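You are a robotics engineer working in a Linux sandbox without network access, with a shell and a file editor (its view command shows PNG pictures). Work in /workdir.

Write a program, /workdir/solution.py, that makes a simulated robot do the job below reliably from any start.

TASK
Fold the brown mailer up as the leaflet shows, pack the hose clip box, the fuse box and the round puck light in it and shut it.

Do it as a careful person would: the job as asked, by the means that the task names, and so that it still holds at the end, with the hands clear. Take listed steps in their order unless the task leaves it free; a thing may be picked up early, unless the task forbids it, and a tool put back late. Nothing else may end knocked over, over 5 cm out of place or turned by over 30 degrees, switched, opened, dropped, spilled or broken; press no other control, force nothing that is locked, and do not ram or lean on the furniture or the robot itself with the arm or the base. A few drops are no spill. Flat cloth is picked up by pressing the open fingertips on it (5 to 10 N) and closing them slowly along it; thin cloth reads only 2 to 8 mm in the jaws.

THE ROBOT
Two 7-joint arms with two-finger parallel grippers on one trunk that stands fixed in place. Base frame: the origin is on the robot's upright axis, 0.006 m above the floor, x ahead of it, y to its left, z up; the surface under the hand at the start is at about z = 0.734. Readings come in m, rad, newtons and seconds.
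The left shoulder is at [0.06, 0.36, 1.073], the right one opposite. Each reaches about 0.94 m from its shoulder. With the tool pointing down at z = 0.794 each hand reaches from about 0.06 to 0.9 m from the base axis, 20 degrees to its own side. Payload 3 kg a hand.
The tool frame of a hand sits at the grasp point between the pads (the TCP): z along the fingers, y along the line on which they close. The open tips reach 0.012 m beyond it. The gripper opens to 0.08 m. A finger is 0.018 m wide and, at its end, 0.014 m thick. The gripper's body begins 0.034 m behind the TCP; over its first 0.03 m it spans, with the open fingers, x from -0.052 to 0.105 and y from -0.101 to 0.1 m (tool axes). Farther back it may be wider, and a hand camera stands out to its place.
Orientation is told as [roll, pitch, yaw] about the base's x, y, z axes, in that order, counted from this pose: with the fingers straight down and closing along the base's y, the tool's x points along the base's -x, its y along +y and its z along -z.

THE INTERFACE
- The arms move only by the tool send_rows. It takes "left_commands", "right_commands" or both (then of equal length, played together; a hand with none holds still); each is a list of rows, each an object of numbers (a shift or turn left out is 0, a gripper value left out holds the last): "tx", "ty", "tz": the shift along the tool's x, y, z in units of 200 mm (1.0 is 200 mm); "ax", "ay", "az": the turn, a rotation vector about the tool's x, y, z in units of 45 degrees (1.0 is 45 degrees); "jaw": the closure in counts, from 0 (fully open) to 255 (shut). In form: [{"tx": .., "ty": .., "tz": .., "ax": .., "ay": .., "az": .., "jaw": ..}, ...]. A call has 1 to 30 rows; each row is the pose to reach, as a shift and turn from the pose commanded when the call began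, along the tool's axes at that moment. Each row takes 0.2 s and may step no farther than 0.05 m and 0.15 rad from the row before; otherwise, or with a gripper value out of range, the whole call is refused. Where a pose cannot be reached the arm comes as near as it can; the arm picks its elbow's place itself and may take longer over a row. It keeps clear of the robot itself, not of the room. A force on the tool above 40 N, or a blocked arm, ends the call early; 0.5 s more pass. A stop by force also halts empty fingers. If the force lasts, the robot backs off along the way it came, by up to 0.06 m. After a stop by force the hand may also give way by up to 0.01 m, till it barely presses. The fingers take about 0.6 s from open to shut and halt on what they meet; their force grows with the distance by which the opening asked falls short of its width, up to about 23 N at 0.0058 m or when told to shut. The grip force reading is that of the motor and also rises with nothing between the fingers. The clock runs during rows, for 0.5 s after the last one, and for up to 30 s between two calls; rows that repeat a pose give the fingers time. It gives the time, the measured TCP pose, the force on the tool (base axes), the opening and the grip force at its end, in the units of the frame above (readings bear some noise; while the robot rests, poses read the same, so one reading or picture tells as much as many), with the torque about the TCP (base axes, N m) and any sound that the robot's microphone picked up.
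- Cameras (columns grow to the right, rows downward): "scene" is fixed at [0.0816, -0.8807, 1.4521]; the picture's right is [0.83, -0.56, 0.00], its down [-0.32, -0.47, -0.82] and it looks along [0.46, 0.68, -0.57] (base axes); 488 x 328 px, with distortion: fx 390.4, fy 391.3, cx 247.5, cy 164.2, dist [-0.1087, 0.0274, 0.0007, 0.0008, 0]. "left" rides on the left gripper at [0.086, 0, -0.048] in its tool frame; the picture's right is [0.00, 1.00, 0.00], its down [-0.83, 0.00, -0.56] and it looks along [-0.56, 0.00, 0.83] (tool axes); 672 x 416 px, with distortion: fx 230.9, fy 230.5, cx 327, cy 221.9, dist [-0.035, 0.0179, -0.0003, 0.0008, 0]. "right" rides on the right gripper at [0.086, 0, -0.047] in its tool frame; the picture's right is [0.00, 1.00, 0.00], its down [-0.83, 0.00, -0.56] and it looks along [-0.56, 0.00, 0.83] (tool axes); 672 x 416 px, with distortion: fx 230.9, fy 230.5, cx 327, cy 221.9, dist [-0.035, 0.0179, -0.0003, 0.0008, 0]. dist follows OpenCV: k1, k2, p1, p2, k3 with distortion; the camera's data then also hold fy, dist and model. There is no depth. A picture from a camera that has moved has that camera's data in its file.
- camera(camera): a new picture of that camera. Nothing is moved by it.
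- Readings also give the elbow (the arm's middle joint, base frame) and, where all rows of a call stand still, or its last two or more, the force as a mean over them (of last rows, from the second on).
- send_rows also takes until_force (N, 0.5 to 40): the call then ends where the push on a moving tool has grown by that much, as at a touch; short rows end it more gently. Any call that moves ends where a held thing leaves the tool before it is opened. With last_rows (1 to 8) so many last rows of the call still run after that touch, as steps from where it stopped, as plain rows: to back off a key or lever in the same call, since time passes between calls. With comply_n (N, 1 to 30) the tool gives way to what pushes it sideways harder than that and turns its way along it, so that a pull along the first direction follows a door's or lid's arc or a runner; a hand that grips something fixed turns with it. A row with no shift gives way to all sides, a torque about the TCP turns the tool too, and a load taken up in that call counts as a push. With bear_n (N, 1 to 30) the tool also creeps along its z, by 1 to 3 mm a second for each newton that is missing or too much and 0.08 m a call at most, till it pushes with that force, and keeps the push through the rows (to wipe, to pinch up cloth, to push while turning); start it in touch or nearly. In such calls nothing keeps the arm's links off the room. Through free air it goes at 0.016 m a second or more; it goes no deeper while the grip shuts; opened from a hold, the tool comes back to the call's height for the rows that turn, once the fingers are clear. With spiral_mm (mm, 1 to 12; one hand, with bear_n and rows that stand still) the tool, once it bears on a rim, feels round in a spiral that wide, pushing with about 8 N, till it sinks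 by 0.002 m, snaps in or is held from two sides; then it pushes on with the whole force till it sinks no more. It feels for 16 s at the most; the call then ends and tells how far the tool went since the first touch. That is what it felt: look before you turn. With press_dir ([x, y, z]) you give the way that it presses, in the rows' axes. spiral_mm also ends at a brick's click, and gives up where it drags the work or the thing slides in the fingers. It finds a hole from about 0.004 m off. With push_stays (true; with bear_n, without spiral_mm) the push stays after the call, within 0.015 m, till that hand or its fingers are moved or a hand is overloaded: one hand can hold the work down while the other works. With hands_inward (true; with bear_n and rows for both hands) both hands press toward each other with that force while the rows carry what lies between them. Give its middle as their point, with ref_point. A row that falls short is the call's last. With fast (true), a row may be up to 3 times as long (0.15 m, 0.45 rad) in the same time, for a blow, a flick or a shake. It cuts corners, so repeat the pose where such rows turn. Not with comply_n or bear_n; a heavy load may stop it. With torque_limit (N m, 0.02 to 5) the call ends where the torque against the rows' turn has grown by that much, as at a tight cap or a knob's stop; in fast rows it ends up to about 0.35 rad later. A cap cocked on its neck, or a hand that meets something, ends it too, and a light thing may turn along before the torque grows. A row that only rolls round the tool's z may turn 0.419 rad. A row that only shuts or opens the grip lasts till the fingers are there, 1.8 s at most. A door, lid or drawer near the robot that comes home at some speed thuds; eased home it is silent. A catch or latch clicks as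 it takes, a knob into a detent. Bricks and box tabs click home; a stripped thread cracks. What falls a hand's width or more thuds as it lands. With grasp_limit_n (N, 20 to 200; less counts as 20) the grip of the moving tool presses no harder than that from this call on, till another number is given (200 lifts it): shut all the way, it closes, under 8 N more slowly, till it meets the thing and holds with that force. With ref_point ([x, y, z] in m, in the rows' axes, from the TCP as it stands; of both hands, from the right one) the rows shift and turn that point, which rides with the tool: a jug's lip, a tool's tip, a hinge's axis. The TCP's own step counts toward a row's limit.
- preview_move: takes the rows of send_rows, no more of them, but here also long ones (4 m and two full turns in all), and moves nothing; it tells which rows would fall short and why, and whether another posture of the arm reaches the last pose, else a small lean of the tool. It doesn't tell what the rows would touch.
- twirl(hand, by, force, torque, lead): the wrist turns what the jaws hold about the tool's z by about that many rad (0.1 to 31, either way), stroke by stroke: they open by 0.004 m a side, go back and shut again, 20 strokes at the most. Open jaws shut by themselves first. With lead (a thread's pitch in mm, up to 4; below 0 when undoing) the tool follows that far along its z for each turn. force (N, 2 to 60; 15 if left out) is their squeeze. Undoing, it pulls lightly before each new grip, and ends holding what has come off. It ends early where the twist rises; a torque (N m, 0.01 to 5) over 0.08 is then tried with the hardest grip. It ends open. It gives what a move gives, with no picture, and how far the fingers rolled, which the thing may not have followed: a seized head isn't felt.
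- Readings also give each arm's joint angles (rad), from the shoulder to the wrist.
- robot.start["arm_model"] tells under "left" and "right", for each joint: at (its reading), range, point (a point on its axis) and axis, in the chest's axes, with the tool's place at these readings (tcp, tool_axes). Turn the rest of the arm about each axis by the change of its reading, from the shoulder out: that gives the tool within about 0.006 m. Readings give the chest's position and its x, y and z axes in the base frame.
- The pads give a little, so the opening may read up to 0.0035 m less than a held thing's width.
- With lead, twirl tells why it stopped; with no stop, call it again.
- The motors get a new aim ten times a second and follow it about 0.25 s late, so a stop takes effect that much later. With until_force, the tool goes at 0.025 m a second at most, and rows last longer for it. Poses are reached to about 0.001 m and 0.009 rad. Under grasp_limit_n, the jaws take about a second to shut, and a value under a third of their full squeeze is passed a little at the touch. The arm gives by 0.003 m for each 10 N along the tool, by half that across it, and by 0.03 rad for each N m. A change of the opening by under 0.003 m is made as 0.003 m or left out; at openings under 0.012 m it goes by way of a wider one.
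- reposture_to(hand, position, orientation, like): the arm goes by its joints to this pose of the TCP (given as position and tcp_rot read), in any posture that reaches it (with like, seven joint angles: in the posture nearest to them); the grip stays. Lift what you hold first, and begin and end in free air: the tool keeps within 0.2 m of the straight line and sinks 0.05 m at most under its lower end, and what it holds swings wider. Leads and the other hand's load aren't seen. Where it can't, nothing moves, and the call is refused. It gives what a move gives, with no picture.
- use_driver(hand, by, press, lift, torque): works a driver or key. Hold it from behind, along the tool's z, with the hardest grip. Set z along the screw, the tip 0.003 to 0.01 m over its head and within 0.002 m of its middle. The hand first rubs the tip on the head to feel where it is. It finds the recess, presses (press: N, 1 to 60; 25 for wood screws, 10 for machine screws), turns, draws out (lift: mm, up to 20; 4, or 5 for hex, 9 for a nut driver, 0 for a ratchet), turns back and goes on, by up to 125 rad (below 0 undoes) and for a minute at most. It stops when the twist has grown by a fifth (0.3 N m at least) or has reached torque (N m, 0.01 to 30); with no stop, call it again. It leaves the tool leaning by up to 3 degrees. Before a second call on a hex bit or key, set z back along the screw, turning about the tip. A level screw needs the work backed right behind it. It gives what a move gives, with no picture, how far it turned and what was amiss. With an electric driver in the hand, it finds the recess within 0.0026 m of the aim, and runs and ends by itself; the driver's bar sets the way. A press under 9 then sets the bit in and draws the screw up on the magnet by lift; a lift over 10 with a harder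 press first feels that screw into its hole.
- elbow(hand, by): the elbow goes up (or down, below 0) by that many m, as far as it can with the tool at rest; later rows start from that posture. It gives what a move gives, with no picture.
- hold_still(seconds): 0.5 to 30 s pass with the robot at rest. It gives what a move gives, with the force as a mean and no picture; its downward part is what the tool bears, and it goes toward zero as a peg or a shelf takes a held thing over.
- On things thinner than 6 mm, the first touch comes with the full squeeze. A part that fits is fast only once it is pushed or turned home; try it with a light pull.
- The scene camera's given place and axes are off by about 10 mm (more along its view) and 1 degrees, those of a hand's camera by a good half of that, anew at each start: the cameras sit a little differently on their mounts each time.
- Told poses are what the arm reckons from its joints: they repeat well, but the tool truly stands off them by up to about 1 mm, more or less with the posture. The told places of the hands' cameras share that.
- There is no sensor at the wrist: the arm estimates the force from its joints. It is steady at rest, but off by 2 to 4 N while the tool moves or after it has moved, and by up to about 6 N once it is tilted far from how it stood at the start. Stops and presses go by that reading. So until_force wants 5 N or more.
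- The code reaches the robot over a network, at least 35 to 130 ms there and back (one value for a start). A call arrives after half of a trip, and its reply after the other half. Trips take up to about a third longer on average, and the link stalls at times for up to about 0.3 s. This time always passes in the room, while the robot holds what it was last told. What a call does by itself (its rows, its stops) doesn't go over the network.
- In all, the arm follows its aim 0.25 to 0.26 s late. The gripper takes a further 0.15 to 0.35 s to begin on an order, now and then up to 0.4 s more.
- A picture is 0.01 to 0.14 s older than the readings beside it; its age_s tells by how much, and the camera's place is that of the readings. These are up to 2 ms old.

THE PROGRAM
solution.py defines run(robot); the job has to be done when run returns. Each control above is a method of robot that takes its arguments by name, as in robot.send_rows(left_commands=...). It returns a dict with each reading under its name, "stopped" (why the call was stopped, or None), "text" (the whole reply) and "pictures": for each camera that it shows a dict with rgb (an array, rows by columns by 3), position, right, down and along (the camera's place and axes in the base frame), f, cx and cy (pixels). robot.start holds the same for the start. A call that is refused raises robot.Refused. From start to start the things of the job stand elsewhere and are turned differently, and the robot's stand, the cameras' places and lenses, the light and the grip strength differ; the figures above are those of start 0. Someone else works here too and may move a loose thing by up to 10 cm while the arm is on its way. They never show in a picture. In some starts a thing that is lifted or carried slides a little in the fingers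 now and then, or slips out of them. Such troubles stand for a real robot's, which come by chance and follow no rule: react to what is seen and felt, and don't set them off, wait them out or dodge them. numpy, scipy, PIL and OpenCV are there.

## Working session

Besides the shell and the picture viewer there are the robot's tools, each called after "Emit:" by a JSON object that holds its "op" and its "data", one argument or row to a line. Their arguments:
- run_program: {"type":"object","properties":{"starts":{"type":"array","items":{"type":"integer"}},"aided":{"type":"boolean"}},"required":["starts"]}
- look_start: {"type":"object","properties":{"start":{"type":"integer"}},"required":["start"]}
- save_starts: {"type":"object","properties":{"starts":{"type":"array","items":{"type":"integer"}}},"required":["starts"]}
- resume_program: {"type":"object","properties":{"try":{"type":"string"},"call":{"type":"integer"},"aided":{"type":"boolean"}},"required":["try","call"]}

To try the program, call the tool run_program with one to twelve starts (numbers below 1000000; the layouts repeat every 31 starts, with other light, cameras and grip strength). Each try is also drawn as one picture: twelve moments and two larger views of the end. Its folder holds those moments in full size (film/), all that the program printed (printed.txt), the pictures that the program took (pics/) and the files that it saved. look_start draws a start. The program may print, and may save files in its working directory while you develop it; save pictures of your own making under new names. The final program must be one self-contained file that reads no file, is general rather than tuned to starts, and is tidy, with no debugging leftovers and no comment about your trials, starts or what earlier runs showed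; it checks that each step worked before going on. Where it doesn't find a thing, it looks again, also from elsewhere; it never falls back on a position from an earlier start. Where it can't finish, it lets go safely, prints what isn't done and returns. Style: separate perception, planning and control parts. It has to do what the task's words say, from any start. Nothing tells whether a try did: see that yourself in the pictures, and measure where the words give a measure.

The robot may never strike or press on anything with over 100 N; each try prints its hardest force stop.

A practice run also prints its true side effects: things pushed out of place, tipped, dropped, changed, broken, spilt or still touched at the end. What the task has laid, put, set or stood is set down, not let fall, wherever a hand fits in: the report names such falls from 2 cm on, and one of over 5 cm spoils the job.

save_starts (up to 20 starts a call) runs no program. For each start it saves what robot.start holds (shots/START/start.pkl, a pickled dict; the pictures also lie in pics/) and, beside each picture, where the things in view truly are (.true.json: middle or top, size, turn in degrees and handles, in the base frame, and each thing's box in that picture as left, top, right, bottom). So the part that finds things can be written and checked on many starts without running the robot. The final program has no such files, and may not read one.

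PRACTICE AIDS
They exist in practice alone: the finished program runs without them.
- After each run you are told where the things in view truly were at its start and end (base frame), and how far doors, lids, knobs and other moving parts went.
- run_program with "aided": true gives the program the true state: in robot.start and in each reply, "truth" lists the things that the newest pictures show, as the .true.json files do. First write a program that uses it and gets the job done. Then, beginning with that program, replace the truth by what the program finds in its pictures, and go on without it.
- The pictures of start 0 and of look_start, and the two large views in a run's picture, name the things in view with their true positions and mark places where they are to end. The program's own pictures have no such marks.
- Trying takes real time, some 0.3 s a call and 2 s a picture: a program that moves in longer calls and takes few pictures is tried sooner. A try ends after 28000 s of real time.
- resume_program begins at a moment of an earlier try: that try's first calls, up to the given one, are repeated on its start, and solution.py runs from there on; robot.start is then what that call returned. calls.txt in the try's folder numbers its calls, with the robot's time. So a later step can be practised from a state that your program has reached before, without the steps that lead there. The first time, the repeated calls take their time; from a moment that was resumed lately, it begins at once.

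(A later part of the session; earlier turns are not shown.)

```bash
cd /workdir && wc -l src/*.py dev/shim.py && cat src/a_geometry.py && cat src/c_planning.py
```

```text
  163 src/a_geometry.py
  337 src/b_perception.py
  356 src/c_planning.py
  174 src/d_control.py
  493 src/e_job.py
   77 dev/shim.py
 1600 total
"""Fold a roll-end mailer, pack three things in it and shut it.

Lengths are in mm and angles in degrees. The mailer's frame lies on the table under the middle of its
base: u points toward the lid, v to the left, z up.
"""
import itertools
import math
from collections import namedtuple
from functools import partial

import cv2
import numpy as np
from scipy.ndimage import map_coordinates
from scipy.spatial.transform import Rotation

# ======================================================================================================
# Geometry: the mailer, the things to pack, the hand
# ======================================================================================================

LEFT, RIGHT = "left", "right"
HANDS = (LEFT, RIGHT)
SIGN = {LEFT: 1, RIGHT: -1}
OTHER = {LEFT: RIGHT, RIGHT: LEFT}
FINGERS_DOWN = np.diag([-1.0, 1.0, -1.0])
MIRROR = np.diag([1.0, -1.0, 1.0])
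TIP, FINGER, OPEN = 12, 14, 80  # the tips' reach beyond the TCP, a finger's thickness, the full opening
CARD = 3

# A hand's waypoint; what is None stays as it is.
Pose = namedtuple("Pose", "place axes gap", defaults=(None, None, None))


def vec(*values):
    return np.array(values, float)


def heading(angle):
    return vec(math.cos(math.radians(angle)), math.sin(math.radians(angle)))


def turn(axis, angle):
    """The rotation about coordinate axis 0, 1 or 2."""
    c, s = heading(angle)
    i, j = (axis + 1) % 3, (axis + 2) % 3
    matrix = np.eye(3)
    matrix[i, i], matrix[i, j], matrix[j, i], matrix[j, j] = c, -s, s, c
    return matrix


def wrap(angle, period=360):
    return (angle + period / 2) % period - period / 2


def attitude(yaw=0, lean_u=0, lean_v=0):
    """Tool axes: fingers down, turned by yaw (0: camera toward -u), then pointing toward +u and +v."""
    return Rotation.from_rotvec(np.radians([lean_v, -lean_u, 0])).as_matrix() @ turn(2, yaw) @ FINGERS_DOWN


def put(spot, target, axes, gap):
    """The waypoint that brings a spot of the hand (tool axes) to the target."""
    return Pose(vec(*target) - axes @ vec(*spot), axes, gap)


class Frame:
    """A level frame on the table."""

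    def __init__(self, x=0, y=0, yaw=0, z=0):
        self.origin, self.yaw, self.axes = vec(x, y, z), yaw, turn(2, yaw)

    @classmethod
    def of(cls, state):
        return cls(state["x"], state["y"], state["yaw"], state["z"])

    def outward(self, points):
        return np.asarray(points, float) @ self.axes.T + self.origin

    def inward(self, points):
        return (np.asarray(points, float) - self.origin) @ self.axes


def rectangle(u0, u1, v0, v1):
    return [(u0, v0), (u1, v0), (u1, v1), (u0, v1)]


def circle(radius):
    return [radius * heading(angle) for angle in range(0, 360, 20)]


def prism(outline, bottom, top):
    return np.array([(u, v, z) for u, v in outline for z in (bottom, top)], float)


def _panels():
    """Each panel of the flat blank: the panel it hangs on, its crease's axis, sense and place, its corners."""
    tuck = [(256.7, 88), (297, 88), (305.4, 86.3), (312.6, 81.6), (317.3, 74.4), (319, 66)]
    ear = [(66.5, 100), (66.5, 156), (71, 160.2), (114.5, 160.2), (127.3, 136), (130, 100)]
    wing = [(135, 92), (137, 104), (146.5, 120.5), (162.5, 135.5), (188, 151.6), (229.5, 151.6), (251, 92)]
    panels = {
        "front wall": ("base", 1, 1, (-64, 0), rectangle(-131.5, -64, -100, 100)),
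        "back wall": ("base", 1, -1, (64, 0), rectangle(64, 132, -100, 100)),
        "lid": ("back wall", 1, -1, (132, 0), rectangle(132, 256.7, -92, 92)),
        "tuck": ("lid", 1, -1, (256.7, 0), tuck + [(u, -v) for u, v in tuck]),
    }
    for side, s in SIGN.items():
        for name, parent, crease, outline in (
            ("front ear", "front wall", 100, [(-u, v) for u, v in ear]),
            ("back ear", "back wall", 100, ear),
            ("outer wall", "base", 103.4, rectangle(-65.4, 65.4, 103.4, 171.3)),
            ("wall top", f"{side} outer wall", 171.3, rectangle(-61.5, 61.5, 171.3, 178)),
            ("inner wall", f"{side} wall top", 178, [(-61.5, 178), (61.5, 178), (58.5, 245.5), (-58.5, 245.5)]),
            ("wing", "lid", 92, wing),
        ):
            panels[f"{side} {name}"] = (parent, 0, s, (0, s * crease), [(u, s * v) for u, v in outline])
    return {name: (parent, axis, sense, vec(*place, CARD / 2), prism(outline, 0, CARD))
            for name, (parent, axis, sense, place, outline) in panels.items()}


PANELS = _panels()
BASE = prism(rectangle(-64, 64, -103.4, 103.4), 0, CARD)


def mailer_solids(state):
    """The corners of each panel, for a state that holds x, y, z, yaw and the creases' angles."""
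    frame = Frame.of(state)
    placed, solids = {"base": (frame.axes, frame.origin)}, [frame.outward(BASE)]
    for name, (parent, axis, sense, crease, corners) in PANELS.items():
        axes, origin = placed[parent]
        fold = turn(axis, sense * state[name])
        placed[name] = axes, origin = axes @ fold, origin + axes @ (crease - fold @ crease)
        solids.append(corners @ axes.T + origin)
    return solids


class Thing(namedtuple("Thing", "name colour length width height round")):
    def body(self):
        if self.round:
            return prism(circle(self.width / 2), 0, self.height - 1)
        return prism(rectangle(-self.length / 2, self.length / 2, -self.width / 2, self.width / 2), 0, self.height)

    def solids(self, state):
        """The part that has the thing's colour; of the puck, that is its top alone."""
        part = prism(circle(self.width / 2 - 1.5), self.height - 3, self.height - 1) if self.round else self.body()
        return [Frame.of(state).outward(part)]


HOSE_CLIPS = Thing("hose clip box", "blue", 75, 46, 19, False)
FUSES = Thing("fuse box", "red", 68, 42, 18, False)
PUCK = Thing("round puck light", "white", 56, 56, 18, True)
THINGS = (HOSE_CLIPS, PUCK, FUSES)
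GRIP_HEIGHT = 10  # of the fingertips over a held thing's bottom


def finger_solids(pose):
    half = pose.gap / 2
    return [np.vstack([prism(rectangle(-11, 11, s * (half - 1), s * (half + 16)), -6, TIP + 1),
                       prism(rectangle(-12, 12, s * (half - 1), s * (half + 28)), -36, -34)]) @ pose.axes.T + pose.place
            for s in (1, -1)]


# The hand's body, camera and rear block as seen from above, at yaw 0.
HAND_PLAN = np.array([(u, v, 0) for u, v in rectangle(-22, 22, -102, 102) + [(-106, -13), (-106, 13), (54, 0)]], float)


# ======================================================================================================
# Planning: where to work, and the hands' paths (in the mailer's frame, for its left side)
# ======================================================================================================

CRUISE = 340  # a height that clears the raised lid and the leaflet
SHOULDER = {hand: vec(60, 360 * sign) for hand, sign in SIGN.items()}


def short(value, wanted):
    return np.maximum(wanted - value, 0)


def rim(points, spacing=30):
    """Points all round the convex hull of these, as seen from above."""
    ring = cv2.convexHull(np.float32(np.asarray(points)[:, :2]))[:, 0]
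    sides = [np.linspace(a, b, int(np.linalg.norm(b - a) / spacing) + 1, endpoint=False)
             for a, b in zip(ring, np.roll(ring, -1, axis=0))]
    return np.pad(np.vstack(sides), ((0, 0), (0, 1)))


def spread_over(places, points):
    """The points of the mailer's frame in the base frame, for each place (x, y, yaw) of the mailer."""
    points, (x, y, yaw) = np.asarray(points, float), np.asarray(places, float).T[:, :, None]
    c, s = np.cos(np.radians(yaw)), np.sin(np.radians(yaw))
    return np.stack([x + c * points[:, 0] - s * points[:, 1], y + s * points[:, 0] + c * points[:, 1]], -1)


def place_of(state):
    return vec(state["x"], state["y"], wrap(state["yaw"]))


def card_plan(state):
    """The outlines of the mailer's panels in its own frame."""
    return [rim(solid) for solid in mailer_solids({**state, "x": 0, "y": 0, "yaw": 0})]


class Site(namedtuple("Site", "home leeway wrists rests hands tips")):
    """What a step asks of the mailer's place: the best one (x, y, yaw) and how far off it may be, where the
    wrists have to reach, what must lie on the table, and the room for the hands and for their tips."""

    def cost(self, table, places):
        cost = 10 * (((places - self.home) / self.leeway) ** 2).sum(1)
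        for hand, *spot in self.wrists:
            reach = np.linalg.norm(spread_over(places, [spot])[:, 0] - SHOULDER[hand], axis=1)
            cost += 3 * (short(reach, 335) + short(795, reach))
        cost += 3 * short(Table.read(table.inside, spread_over(places, self.rests)).min(1), 12)
        return cost + 5 * short(Table.read(table.room, spread_over(places, rim(self.hands))).min(1), 20)

    def choose(self, table, present=None):
        """The place to work at: the present one if it is about as good as the best."""
        offsets = list(itertools.product(range(-100, 101, 10), range(-140, 281, 20), range(-20, 21, 5)))
        places = self.home + np.array(offsets, float)
        costs = self.cost(table, places)
        if present is not None and self.cost(table, present[None])[0] < costs.min() + 15:
            return present
        return places[costs.argmin()]

    def mirrored(self):
        def flip(points):
            return [(u, -v) for u, v in points]
        wrists = [(OTHER[hand], u, -v) for hand, u, v in self.wrists]
        return Site(self.home, self.leeway, wrists, flip(self.rests), flip(self.hands), flip(self.tips))


FRONT_SITE = Site((470, 20, 0), (60, 50, 6), [], [(-150, -30), (-150, 30), (30, -125), (30, 125)],
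                  [(-60, 250), (60, 250), (230, 152), (319, 88), (319, -88), (230, -152), (60, -250), (-60, -250)],
                  rectangle(-260, 0, -105, 105))
BACK_SITE = Site((450, 40, 0), (40, 70, 8), [(LEFT, 315, 20), (RIGHT, 0, -250)], [(-63, -224), (-30, 100)],
                 [(-100, -340), (20, -340), (105, -250), (300, -100), (450, -30), (450, 90), (60, 250)],
                 rectangle(300, 365, 0, 70))
LEFT_SITE = Site((540, 0, 0), (40, 70, 6), [(LEFT, -31, 301), (RIGHT, -65, -130)], [(-64, -100), (-45, 275)],
                 [(-60, -250), (60, -250), (170, -150), (290, 40), (170, 350), (0, 405), (-60, 405)],
                 rectangle(-45, 90, 100, 350))
SIDE_SITE = {LEFT: LEFT_SITE, RIGHT: LEFT_SITE.mirrored()}
BOX_SITE = Site((540, 0, 0), (40, 70, 6), [(LEFT, 70, 0), (RIGHT, 70, 0)], rectangle(-64, 64, -103, 103),
                [(-60, -370), (30, -370), (150, -260), (150, 260), (30, 370), (-60, 370)], rectangle(-64, 64, -103, 103))
SHUT_SITE = Site((510, -10, 90), (40, 60, 6), [(LEFT, 300, 0), (RIGHT, 110, 0)], rectangle(-85, 85, -103, 103),
                 [(-190, -70), (-190, 110), (340, 105), (340, -105), (-64, -105)], rectangle(-85, 260, -103, 103))
SITES = (FRONT_SITE, BACK_SITE, *SIDE_SITE.values(), BOX_SITE, SHUT_SITE)
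HUB = (20, 0)  # round this point of the blank, card reaches at least 135 mm in all directions


def plan_slide(table, state, goal):
    """Places (x, y, yaw) by which the mailer gets to the goal, on the table and clear of the leaflet."""
    start, card = place_of(state), np.vstack(card_plan(state))
    least = min(25, Table.read(table.room, spread_over([start, goal], card)).min() - 2)
    best = (np.inf, None)
    for total in {wrap(goal[2] - start[2] + bias) - bias for bias in (-40, 40)}:
        end = vec(goal[0], goal[1], start[2] + total)
        for dx, dy, part in itertools.product(range(-80, 121, 40), range(-80, 201, 40), (0, 0.5, 1)):
            via = vec(*((start + end)[:2] / 2 + (dx, dy)), start[2] + part * total)
            lengths = [np.linalg.norm((via - other) * (1, 1, 2.3)) for other in (start, end)]
            route = np.vstack([np.linspace(start, via, int(lengths[0] / 15) + 1, endpoint=False),
                               np.linspace(via, end, int(lengths[1] / 15) + 2)])
            swept = spread_over(route, card)
            lacking = (short(Table.read(table.room, swept).min(), least) + short(swept[..., 0].min(), 200) / 3
                       + short(Table.read(table.inside, spread_over(route, [HUB])).min(), 100) / 3)
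            best = min(best, (sum(lengths) + 20 * lacking, route), key=lambda option: option[0])
    return best[1]


def notch_paths(route):
    """Paths for the shut fingers in two opposite notches of the flat blank, as far as the hands can follow it."""
    def track(hand, corner):
        yaw, poses = -60 * SIGN[hand], []
        for place in route:
            c, s = abs(heading(place[2] - yaw))
            notch = SIGN[hand] * corner * (68 + 9 * c + FINGER * s, 163 + 9 * s + FINGER * c)
            poses.append(Pose(vec(*spread_over([place], [notch])[0, 0], TIP + CARD / 2), attitude(yaw), 0))
        return poses

    options = []
    for corner in itertools.product((1, -1), repeat=2):
        paths = {hand: track(hand, vec(*corner)) for hand in HANDS}
        spans = vec(*(left.place[1] - right.place[1] for left, right in zip(*paths.values())))
        count = np.cumprod(spans > 70).sum()
        options.append(((count, spans[:count].sum()), {hand: path[:count] for hand, path in paths.items()}))
    return max(options, key=lambda option: option[0])[1]


def zone_of(state, route, site):
    """The cells that the card and the steering fingers sweep along the route, and the fingertips at its end."""
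    notches = [rectangle(-100, 100, -195, 195)] if len(route) > 1 and state["front wall"] < 60 else []
    shapes = [shape for part in card_plan(state) + notches for shape in spread_over(route, part)]
    return Table.paint([*shapes, *spread_over(route[-1:], site.tips)]) > 0


def parking_place(table, zone, spot, neighbours, hand):
    """The nearest free place on the table, outside the zone."""
    grid = Table.GRID[..., :2]
    reach = np.linalg.norm(grid - SHOULDER[hand], axis=-1)
    lacking = (2 * short(Table.distances(~zone), 70) + 3 * short(table.inside, 65) + short(table.room, 115)
               + short(reach, 350) + short(730, reach)
               + sum(short(np.linalg.norm(grid - other, axis=-1), 115) for other in neighbours))
    return grid.reshape(-1, 2)[(np.linalg.norm(grid - spot, axis=-1) + 20 * lacking).argmin()]


def headroom(table, mailer):
    """A map of the distance from all that stands up: the leaflet and the raised panels."""
    raised = [solid for solid in mailer_solids(mailer) if solid[:, 2].max() > mailer["z"] + 40]
    return np.minimum(table.room, Table.distances(Table.paint(raised) == 0) - 10)


def grip_yaw(room, thing, state, neighbours, hand):
    """The hand's yaw for taking a thing across its width, with the most room for body and fingers."""
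    easy = -20 * SIGN[hand]

    def cost(yaw):
        place = [(state["x"], state["y"], yaw)]
        body, fingers = spread_over(place, rim(HAND_PLAN)), spread_over(place, [(0, -45), (0, 45)])
        lacking = short(Table.read(room, body).min(), 5)
        lacking += sum(short(np.linalg.norm(fingers - other, axis=-1).min(), 58) for other in neighbours)
        return 10 * lacking + abs(yaw - easy)

    yaws = range(-240, 241, 20) if thing.round else [wrap(state["yaw"], 180) + extra for extra in (-180, 0, 180)]
    return min((yaw for yaw in yaws if -190 < yaw * SIGN[hand] < 65), key=cost)


def detour(room, start, end):
    """A point by which the hand gets from start to end with room to turn."""
    def cost(via):
        line = np.vstack([np.linspace(start, via, 10), np.linspace(via, end, 10)])
        return short(Table.read(room, line), 120).sum() + np.linalg.norm(via - (start + end) / 2) / 2
    return min(((start + end) / 2 + offset for offset in itertools.product((0, -40, -80), range(-80, 81, 40))), key=cost)


def spine(back, lid, tuck, along):
    """(u, z) of the outer face, this far along back wall, lid and tuck when their creases are so bent."""
    point, angle = vec(64, CARD / 2), 0
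    for length, bend in ((68, back), (124.7, lid), (np.inf, tuck)):
        angle += bend
        point = point + min(along, length) * heading(angle)
        along -= length
        if along <= 0:
            break
    return point + CARD / 2 * heading(angle - 90)


def flank(outer, top, inner, along):
    """(v, z) of the inner wall's outer face, this far along it, when the side's creases are so bent."""
    point = vec(103.4, CARD / 2) + 67.9 * heading(outer) + 6.7 * heading(outer + top)
    return point + along * heading(outer + top + inner) + CARD / 2 * heading(outer + top + inner - 90)


class FrontWall:
    """A fingertip's outer edge, set by angle and radius about the front crease."""

    SPOT = (0, OPEN / 2 + FINGER, TIP)
    HOLD = Pose((32, -68, 21), attitude(180, -20), OPEN)

    @classmethod
    def at(cls, angle, radius, v=-20, rise=0):
        out, up = radius * heading(angle)
        return put(cls.SPOT, (-64 - out, v, up + rise), attitude(-90), OPEN)

    @classmethod
    def lift(cls):
        return [cls.at(a, 61.5 + a / 25) for a in range(3, 46, 3)]

    @classmethod
    def overfold(cls):
        return ([cls.at(a, 67, 92, -15) for a in range(20, 91, 10)]
                + [cls.at(a, 54, 92, 2) for a in np.linspace(100, 148, 6)])

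    @classmethod
    def leave(cls):
        return [cls.at(a, 58, 92, 2) for a in range(140, 89, -10)] + [Pose((-150, 92, 72)), Pose((-150, 110, 130))]


class BackWall:
    """Back wall, lid and tuck are raised as one, by a fingertip behind the slightly bent tuck."""

    SPOT = (0, -FINGER, TIP)
    HOLD_LID = Pose((190, -55, 21), attitude(90, 0, 8), OPEN)
    HOLD_SIDE = Pose((0, -215, 21), attitude(90, 0, 10), OPEN)

    @staticmethod
    def at(point, v=20, lean=8, gap=0):
        return put((0, -FINGER - gap / 2, TIP), (point[0], v, max(point[1], 0)), attitude(-90, lean), gap)

    @classmethod
    def tuck_edge(cls, angle, radius, rise=0):
        return cls.at((256.7, rise) + radius * heading(angle), v=55)

    @classmethod
    def take_up(cls):
        return [cls.at(np.maximum(spine(0, 0, tuck, 255) - (2, 17.5), 1.5)) for tuck in (18, 23, 28, 32)]

    @classmethod
    def raise_up(cls):
        def low(angle):
            flex = min(angle, 22)
            return cls.at(spine(angle, 0.72 * flex, 32 - 0.2 * flex, 255) - (2, 17.5))
        return ([low(a) for a in (1, 2, 3, *range(4, 23, 2), *range(25, 51, 5))]
                + [cls.at(spine(a, 15.8, 24, 235), lean=max(0, 18 - a / 5)) for a in range(55, 101, 5)]
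                + [cls.over(a, 235, 0) for a in range(105, 136, 5)])

    @classmethod
    def over(cls, angle, along, gap=OPEN):
        lid, tuck = 4 + 11 * max(along - 68, 0) / along, 20 + max(along - 193, 0) / 5.25
        return cls.at(spine(angle, lid, tuck, along) + (0, 0.5), lean=0, gap=gap)

    @classmethod
    def slide_down(cls):
        return [cls.over(135, d) for d in (200, 185, 150)] + [cls.over(136, d) for d in (120, 90, 70, 54)]

    @classmethod
    def nudge(cls, angle, load=0):
        return cls.at(spine(angle, 9 * load, 21 + 5 * load, 232), v=50, lean=0)


def fork(bend, back, hinge, table):
    """A flap on the upright back wall or lid, led round between the slightly open fingers."""
    yaw, lean_u, lean_v, radius, height, gap = (np.interp(bend, table[0], row) for row in table[1:])
    (c, s), (across, up) = heading(bend), heading(back)
    depth = radius * s - CARD / 2 * c
    point = (64 + height * across - depth * up, hinge + radius * c + CARD / 2 * s, CARD / 2 + height * up + depth * across)
    return put((-9, gap / 2, TIP), point, attitude(yaw, max(0, lean_u - 0.8 * (88 - back)), lean_v), gap)


def back_ear(bend, back):
    return fork(bend, back, 100, [[-10, 20, 40, 55, 70, 90, 110, 150],
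                                  [-96, -85, -70, -50, -28, -5, 0, 0],
                                  [1, 1, 1, 3, 5, 8, 12, 19],
                                  [-25, -25, -22, -18, -12, -8, -6, -6],
                                  [46, 46, 46, 46, 44, 42, 42, 43],
                                  [21, 21, 27, 33, 41, 46, 47, 47],
                                  [64, 45, 26, 26, 26, 26, 26, 26]])


def wing(bend):
    return fork(bend, 89, 92, [[-10, 20, 40, 55, 70, 90, 110, 135, 162],
                               [-96, -85, -70, -50, -28, -5, 0, 0, 0],
                               [-1, -1, -1, 1, 4, 7, 12, 18, 29],
                               [-28, -28, -26, -22, -15, -8, -6, -6, -6],
                               [48, 48, 48, 48, 48, 48, 48, 48, 49],
                               [144, 144, 148, 152, 154, 154, 152, 148, 144],
                               [40, 32, 24, 24, 24, 24, 24, 24, 24]])


def front_ear(bend):
    """The shut fingers behind the front ear: with one corner up to 90 degrees, then with the other."""
    radius, (c, s) = np.interp(bend, [0, 90, 90.1, 130], [46, 55, 38, 48]), heading(bend)
    point = (-64 + radius * s - CARD / 2 * c, 100 + radius * c + CARD / 2 * s, 42)
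    return put((-9 if bend <= 90 else 9, -FINGER, TIP), point, attitude(0, 0, -5), 0)


class SideWall:
    """The inner wall is bent up first; a fingertip on it then rolls the whole side over the ears."""

    GAP = 56
    SPOT = (0, -GAP / 2 - FINGER, TIP)

    @classmethod
    def at(cls, point, u=-31):
        return put(cls.SPOT, (u, point[0], max(point[1], 0)), attitude(), cls.GAP)

    @classmethod
    def edge(cls, angle, radius, rise=0):
        return cls.at((175, rise) + radius * heading(angle))

    @classmethod
    def face(cls, outer, top, inner, along):
        return cls.at(flank(outer, top, inner, along), u=-12)

    @staticmethod
    def astride(gap, v=None, z=42):
        return Pose((-12, min(100, 105 - gap / 2) if v is None else v, z), attitude(), gap)


class Lid:
    """The hand that bends the tuck and steers it in behind the front wall, and the one that backs the box."""

    CREASE = 192.7  # the tuck's crease, along back wall and lid

    @staticmethod
    def point(lid, tuck, along, rise=0):
        u, z = spine(89.5, lid, tuck, along)
        return vec(u, 0, z + rise)

    @classmethod
    def palm(cls, tuck, rise=0):
        return put((0, -29, -34), cls.point(0, tuck, 255, rise), attitude(-90, max(0, tuck - 85)), OPEN)

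    @classmethod
    def front_tip(cls, lid, tuck, lean=-10, gap=OPEN, rise=0):
        outer = FINGER if lid + tuck - lean < 90 else 0
        target = cls.point(lid, tuck, cls.CREASE + 35 + outer, rise)
        return put((0, -gap / 2 - outer, TIP), target, attitude(-90, lean), gap)

    @classmethod
    def both_tips(cls, lid, tuck):
        front, rear = cls.point(lid, tuck, cls.CREASE + 35), cls.point(lid, tuck, cls.CREASE - 38)
        du, _, dz = rear - front
        return put((0, 0, TIP), (front + rear) / 2, attitude(-90, math.degrees(math.atan2(dz, du))), math.hypot(du, dz))

    @classmethod
    def rear_tip(cls, lid, lean, gap=58):
        return put((0, gap / 2, TIP), cls.point(lid, 0, cls.CREASE - 38), attitude(-90, lean), gap)

    @staticmethod
    def backstop(u, z=45):
        return put((-9, 0, TIP), (u, 0, z), attitude(180, -38), OPEN)


# Each thing's place across the box, and the lean with which the hand's body fits between the side walls.
SLOTS = {HOSE_CLIPS: (-50, -15), PUCK: (49, 15), FUSES: (-3, 0)}


def slot_pose(thing):
    v, lean = SLOTS[thing]
    upright, tilted = abs(heading(lean))
    z = CARD + 1 + GRIP_HEIGHT * upright + thing.width / 2 * tilted if lean else 26.5
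    return put((0, 0, TIP), (0, v, z), attitude(0, 0, lean), None)
```

```bash
cd /workdir && cat src/d_control.py
```

```text
# ======================================================================================================
# Control: waypoints to rows
# ======================================================================================================


class Setback(Exception):
    """Something did not go as planned."""


class Link:
    """The robot's interface, in mm and with poses in the base frame."""

    def __init__(self, robot):
        self.robot, self.reply = robot, robot.start
        self.aim = {side: self.pose(side) for side in HANDS}
        self.clicks = 0

    def pose(self, side):
        axes = Rotation.from_euler("xyz", self.reply[f"{side}_tcp_rot"]).as_matrix() @ FINGERS_DOWN
        return Pose(1000 * vec(*self.reply[f"{side}_position"]), axes, 1000 * self.reply[f"{side}_finger_gap"])

    def take(self, reply):
        self.reply = reply
        self.clicks += str(reply.get("heard", "")).count("click")

    def settle(self, side):
        """Count further moves from where the hand is measured to be."""
        self.aim[side] = self.pose(side)

    def view(self, side, mount):
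        return View(side, self.robot.camera(camera=side)["pictures"][side], mount, finger_solids(self.pose(side)))

    def wait(self, seconds):
        self.take(self.robot.hold_still(seconds=seconds))

    def right_elbow(self, side):
        """Bring the elbow back up, a little outside the line from shoulder to hand."""
        joints = self.reply[f"{side}_joint angles"]
        x, y = self.pose(side).place[:2] - SHOULDER[side]
        swing = -SIGN[side] * math.atan2(y, x) - 0.25
        if abs(joints[0] - swing) < 0.15:
            return
        try:
            self.take(self.robot.reposture_to(
                hand=side, position=list(self.reply[f"{side}_position"]), orientation=list(self.reply[f"{side}_tcp_rot"]),
                like=[swing, float(joints[1]), 0.25, *map(float, joints[3:])]))
            self.settle(side)
        except self.robot.Refused:
            pass

    def _steps(self, paths, step):
        """Cut the hands' paths, leg by leg together, into poses a row apart."""
        last, steps = {side: self.aim[side] for side in paths}, {side: [] for side in paths}
        for leg in zip(*paths.values()):
            ends = {side: Pose(last[side].place if end.place is None else end.place,
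                               last[side].axes if end.axes is None else end.axes, end.gap) for side, end in zip(paths, leg)}
            turns = {side: Rotation.from_matrix(last[side].axes.T @ ends[side].axes).as_rotvec() for side in paths}
            count = max(max(np.linalg.norm(ends[side].place - last[side].place) / step,
                            np.linalg.norm(turns[side]) / 0.14, 1) for side in paths)
            for side, part in itertools.product(paths, np.linspace(0, 1, math.ceil(count) + 1)[1:]):
                place = last[side].place + part * (ends[side].place - last[side].place)
                axes = last[side].axes @ Rotation.from_rotvec(part * turns[side]).as_matrix()
                steps[side].append(Pose(place, axes, ends[side].gap))
            last = ends
        return steps

    def _row(self, side, pose):
        start = self.aim[side]
        shift = (pose.place - start.place) @ start.axes / 200
        twist = Rotation.from_matrix(start.axes.T @ pose.axes).as_rotvec() / math.radians(45)
        row = dict(zip(("tx", "ty", "tz", "ax", "ay", "az"), map(float, (*shift, *twist))))
        return row if pose.gap is None else {**row, "jaw": float(np.clip(255 * (1 - pose.gap / OPEN), 0, 255))}

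    def play(self, paths, step=40, rest=0, **options):
        """Follow the paths at step mm a row. Gives None, or why it ended early: "touch" or "lost"."""
        steps = {side: poses + poses[-1:] * rest for side, poses in self._steps(paths, step).items()}
        for first in range(0, len(next(iter(steps.values()))), 30):
            batch = {side: poses[first:first + 30] for side, poses in steps.items()}
            rows = {f"{side}_commands": [self._row(side, pose) for pose in poses] for side, poses in batch.items()}
            try:
                self.take(self.robot.send_rows(**rows, **options))
            except self.robot.Refused as refusal:
                raise Setback(f"a move was refused: {refusal}") from refusal
            stopped = self.reply["stopped"]
            astray = any(np.linalg.norm(self.pose(side).place - poses[-1].place) > 20 for side, poses in batch.items())
            for side, poses in batch.items():
                self.aim[side] = self.pose(side) if stopped or astray else poses[-1]
            if stopped and "held thing" in stopped:
                return "lost"
            if stopped and "as was asked" in stopped:
                return "touch"
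            if stopped or astray:
                raise Setback(stopped or "a hand fell short of its aim")
        return None


class Hand:
    """One hand, led in a frame on the table. Mirrored, the right hand follows paths planned for the left."""

    def __init__(self, link, side, frame, mirrored=False):
        self.link, self.side, self.frame = link, side, frame
        self.flip = MIRROR if mirrored else np.eye(3)
        self.level = 0  # by how much the table is felt to lie higher, where the hand works

    def to_base(self, pose):
        place = None if pose.place is None else self.frame.outward(self.flip @ pose.place + (0, 0, self.level))
        return Pose(place, None if pose.axes is None else self.frame.axes @ self.flip @ pose.axes @ self.flip, pose.gap)

    def from_base(self, pose):
        place = self.flip @ self.frame.inward(pose.place) - (0, 0, self.level)
        return Pose(place, self.flip @ self.frame.axes.T @ pose.axes @ self.flip, pose.gap)

    @property
    def pose(self):
        return self.from_base(self.link.pose(self.side))

    @property
    def aim(self):
        return self.from_base(self.link.aim[self.side])

    def follow(self, path, step, **options):
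        return self.link.play({self.side: [self.to_base(pose) for pose in path]}, step, **options)

    def travel(self, *path, step=40):
        """Move through free air."""
        self.follow(path, step, rest=1)
        self.link.settle(self.side)

    def cruise_path(self, pose):
        """Base-frame waypoints at cruising height to above the pose, turning the way the wrist can."""
        def yaw(axes):
            middle = -82 * SIGN[self.side]
            return middle + wrap(math.degrees(math.atan2(-axes[1, 0], -axes[0, 0])) - middle)
        start, end = self.link.aim[self.side], self.to_base(pose._replace(place=(*pose.place[:2], CRUISE)))
        halfway = vec(*(0.7 * start.place + 0.3 * end.place)[:2], end.place[2])
        return [Pose(halfway, attitude((yaw(start.axes) + yaw(end.axes)) / 2), pose.gap), end]

    def approach(self, *path):
        """From cruising height, come down from straight above the first waypoint."""
        self.travel(*map(self.from_base, self.cruise_path(path[0])), *path)

    def rise(self, height, step=15):
        self.follow([Pose(self.aim.place + (0, 0, height))], step)
        self.link.settle(self.side)

    def creep(self, *path, force=10):
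        """Move slowly where nothing should be in the way."""
        if self.follow(path, 5, until_force=force) == "touch":
            raise Setback(f"the {self.side} hand met something")

    def set_gap(self, gap, rest=4, **options):
        self.follow([Pose(gap=gap)], 1, rest=rest, **options)

    def bear(self, force, rest=10, **options):
        self.follow([Pose()], 1, rest=rest, bear_n=force, **options)
        self.link.settle(self.side)

    def bear_down(self, force):
        """Keep pressing straight down while the other hand works."""
        self.bear(force, push_stays=True, press_dir=[float(part) for part in -self.link.aim[self.side].axes[2]])

    def feel_level(self, spot, depth=10):
        """Go down till a spot of the fingers touches, and give its height."""
        if self.follow([Pose(self.aim.place - (0, 0, depth))], 0.7, until_force=5) != "touch":
            raise Setback(f"the {self.side} hand felt no table")
        return (self.pose.place + self.pose.axes @ spot)[2]

    def find_table(self, spot):
        level = self.feel_level(spot)
        if level > 2:
            raise Setback(f"the {self.side} hand touched down above the table")
        self.level += level
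```

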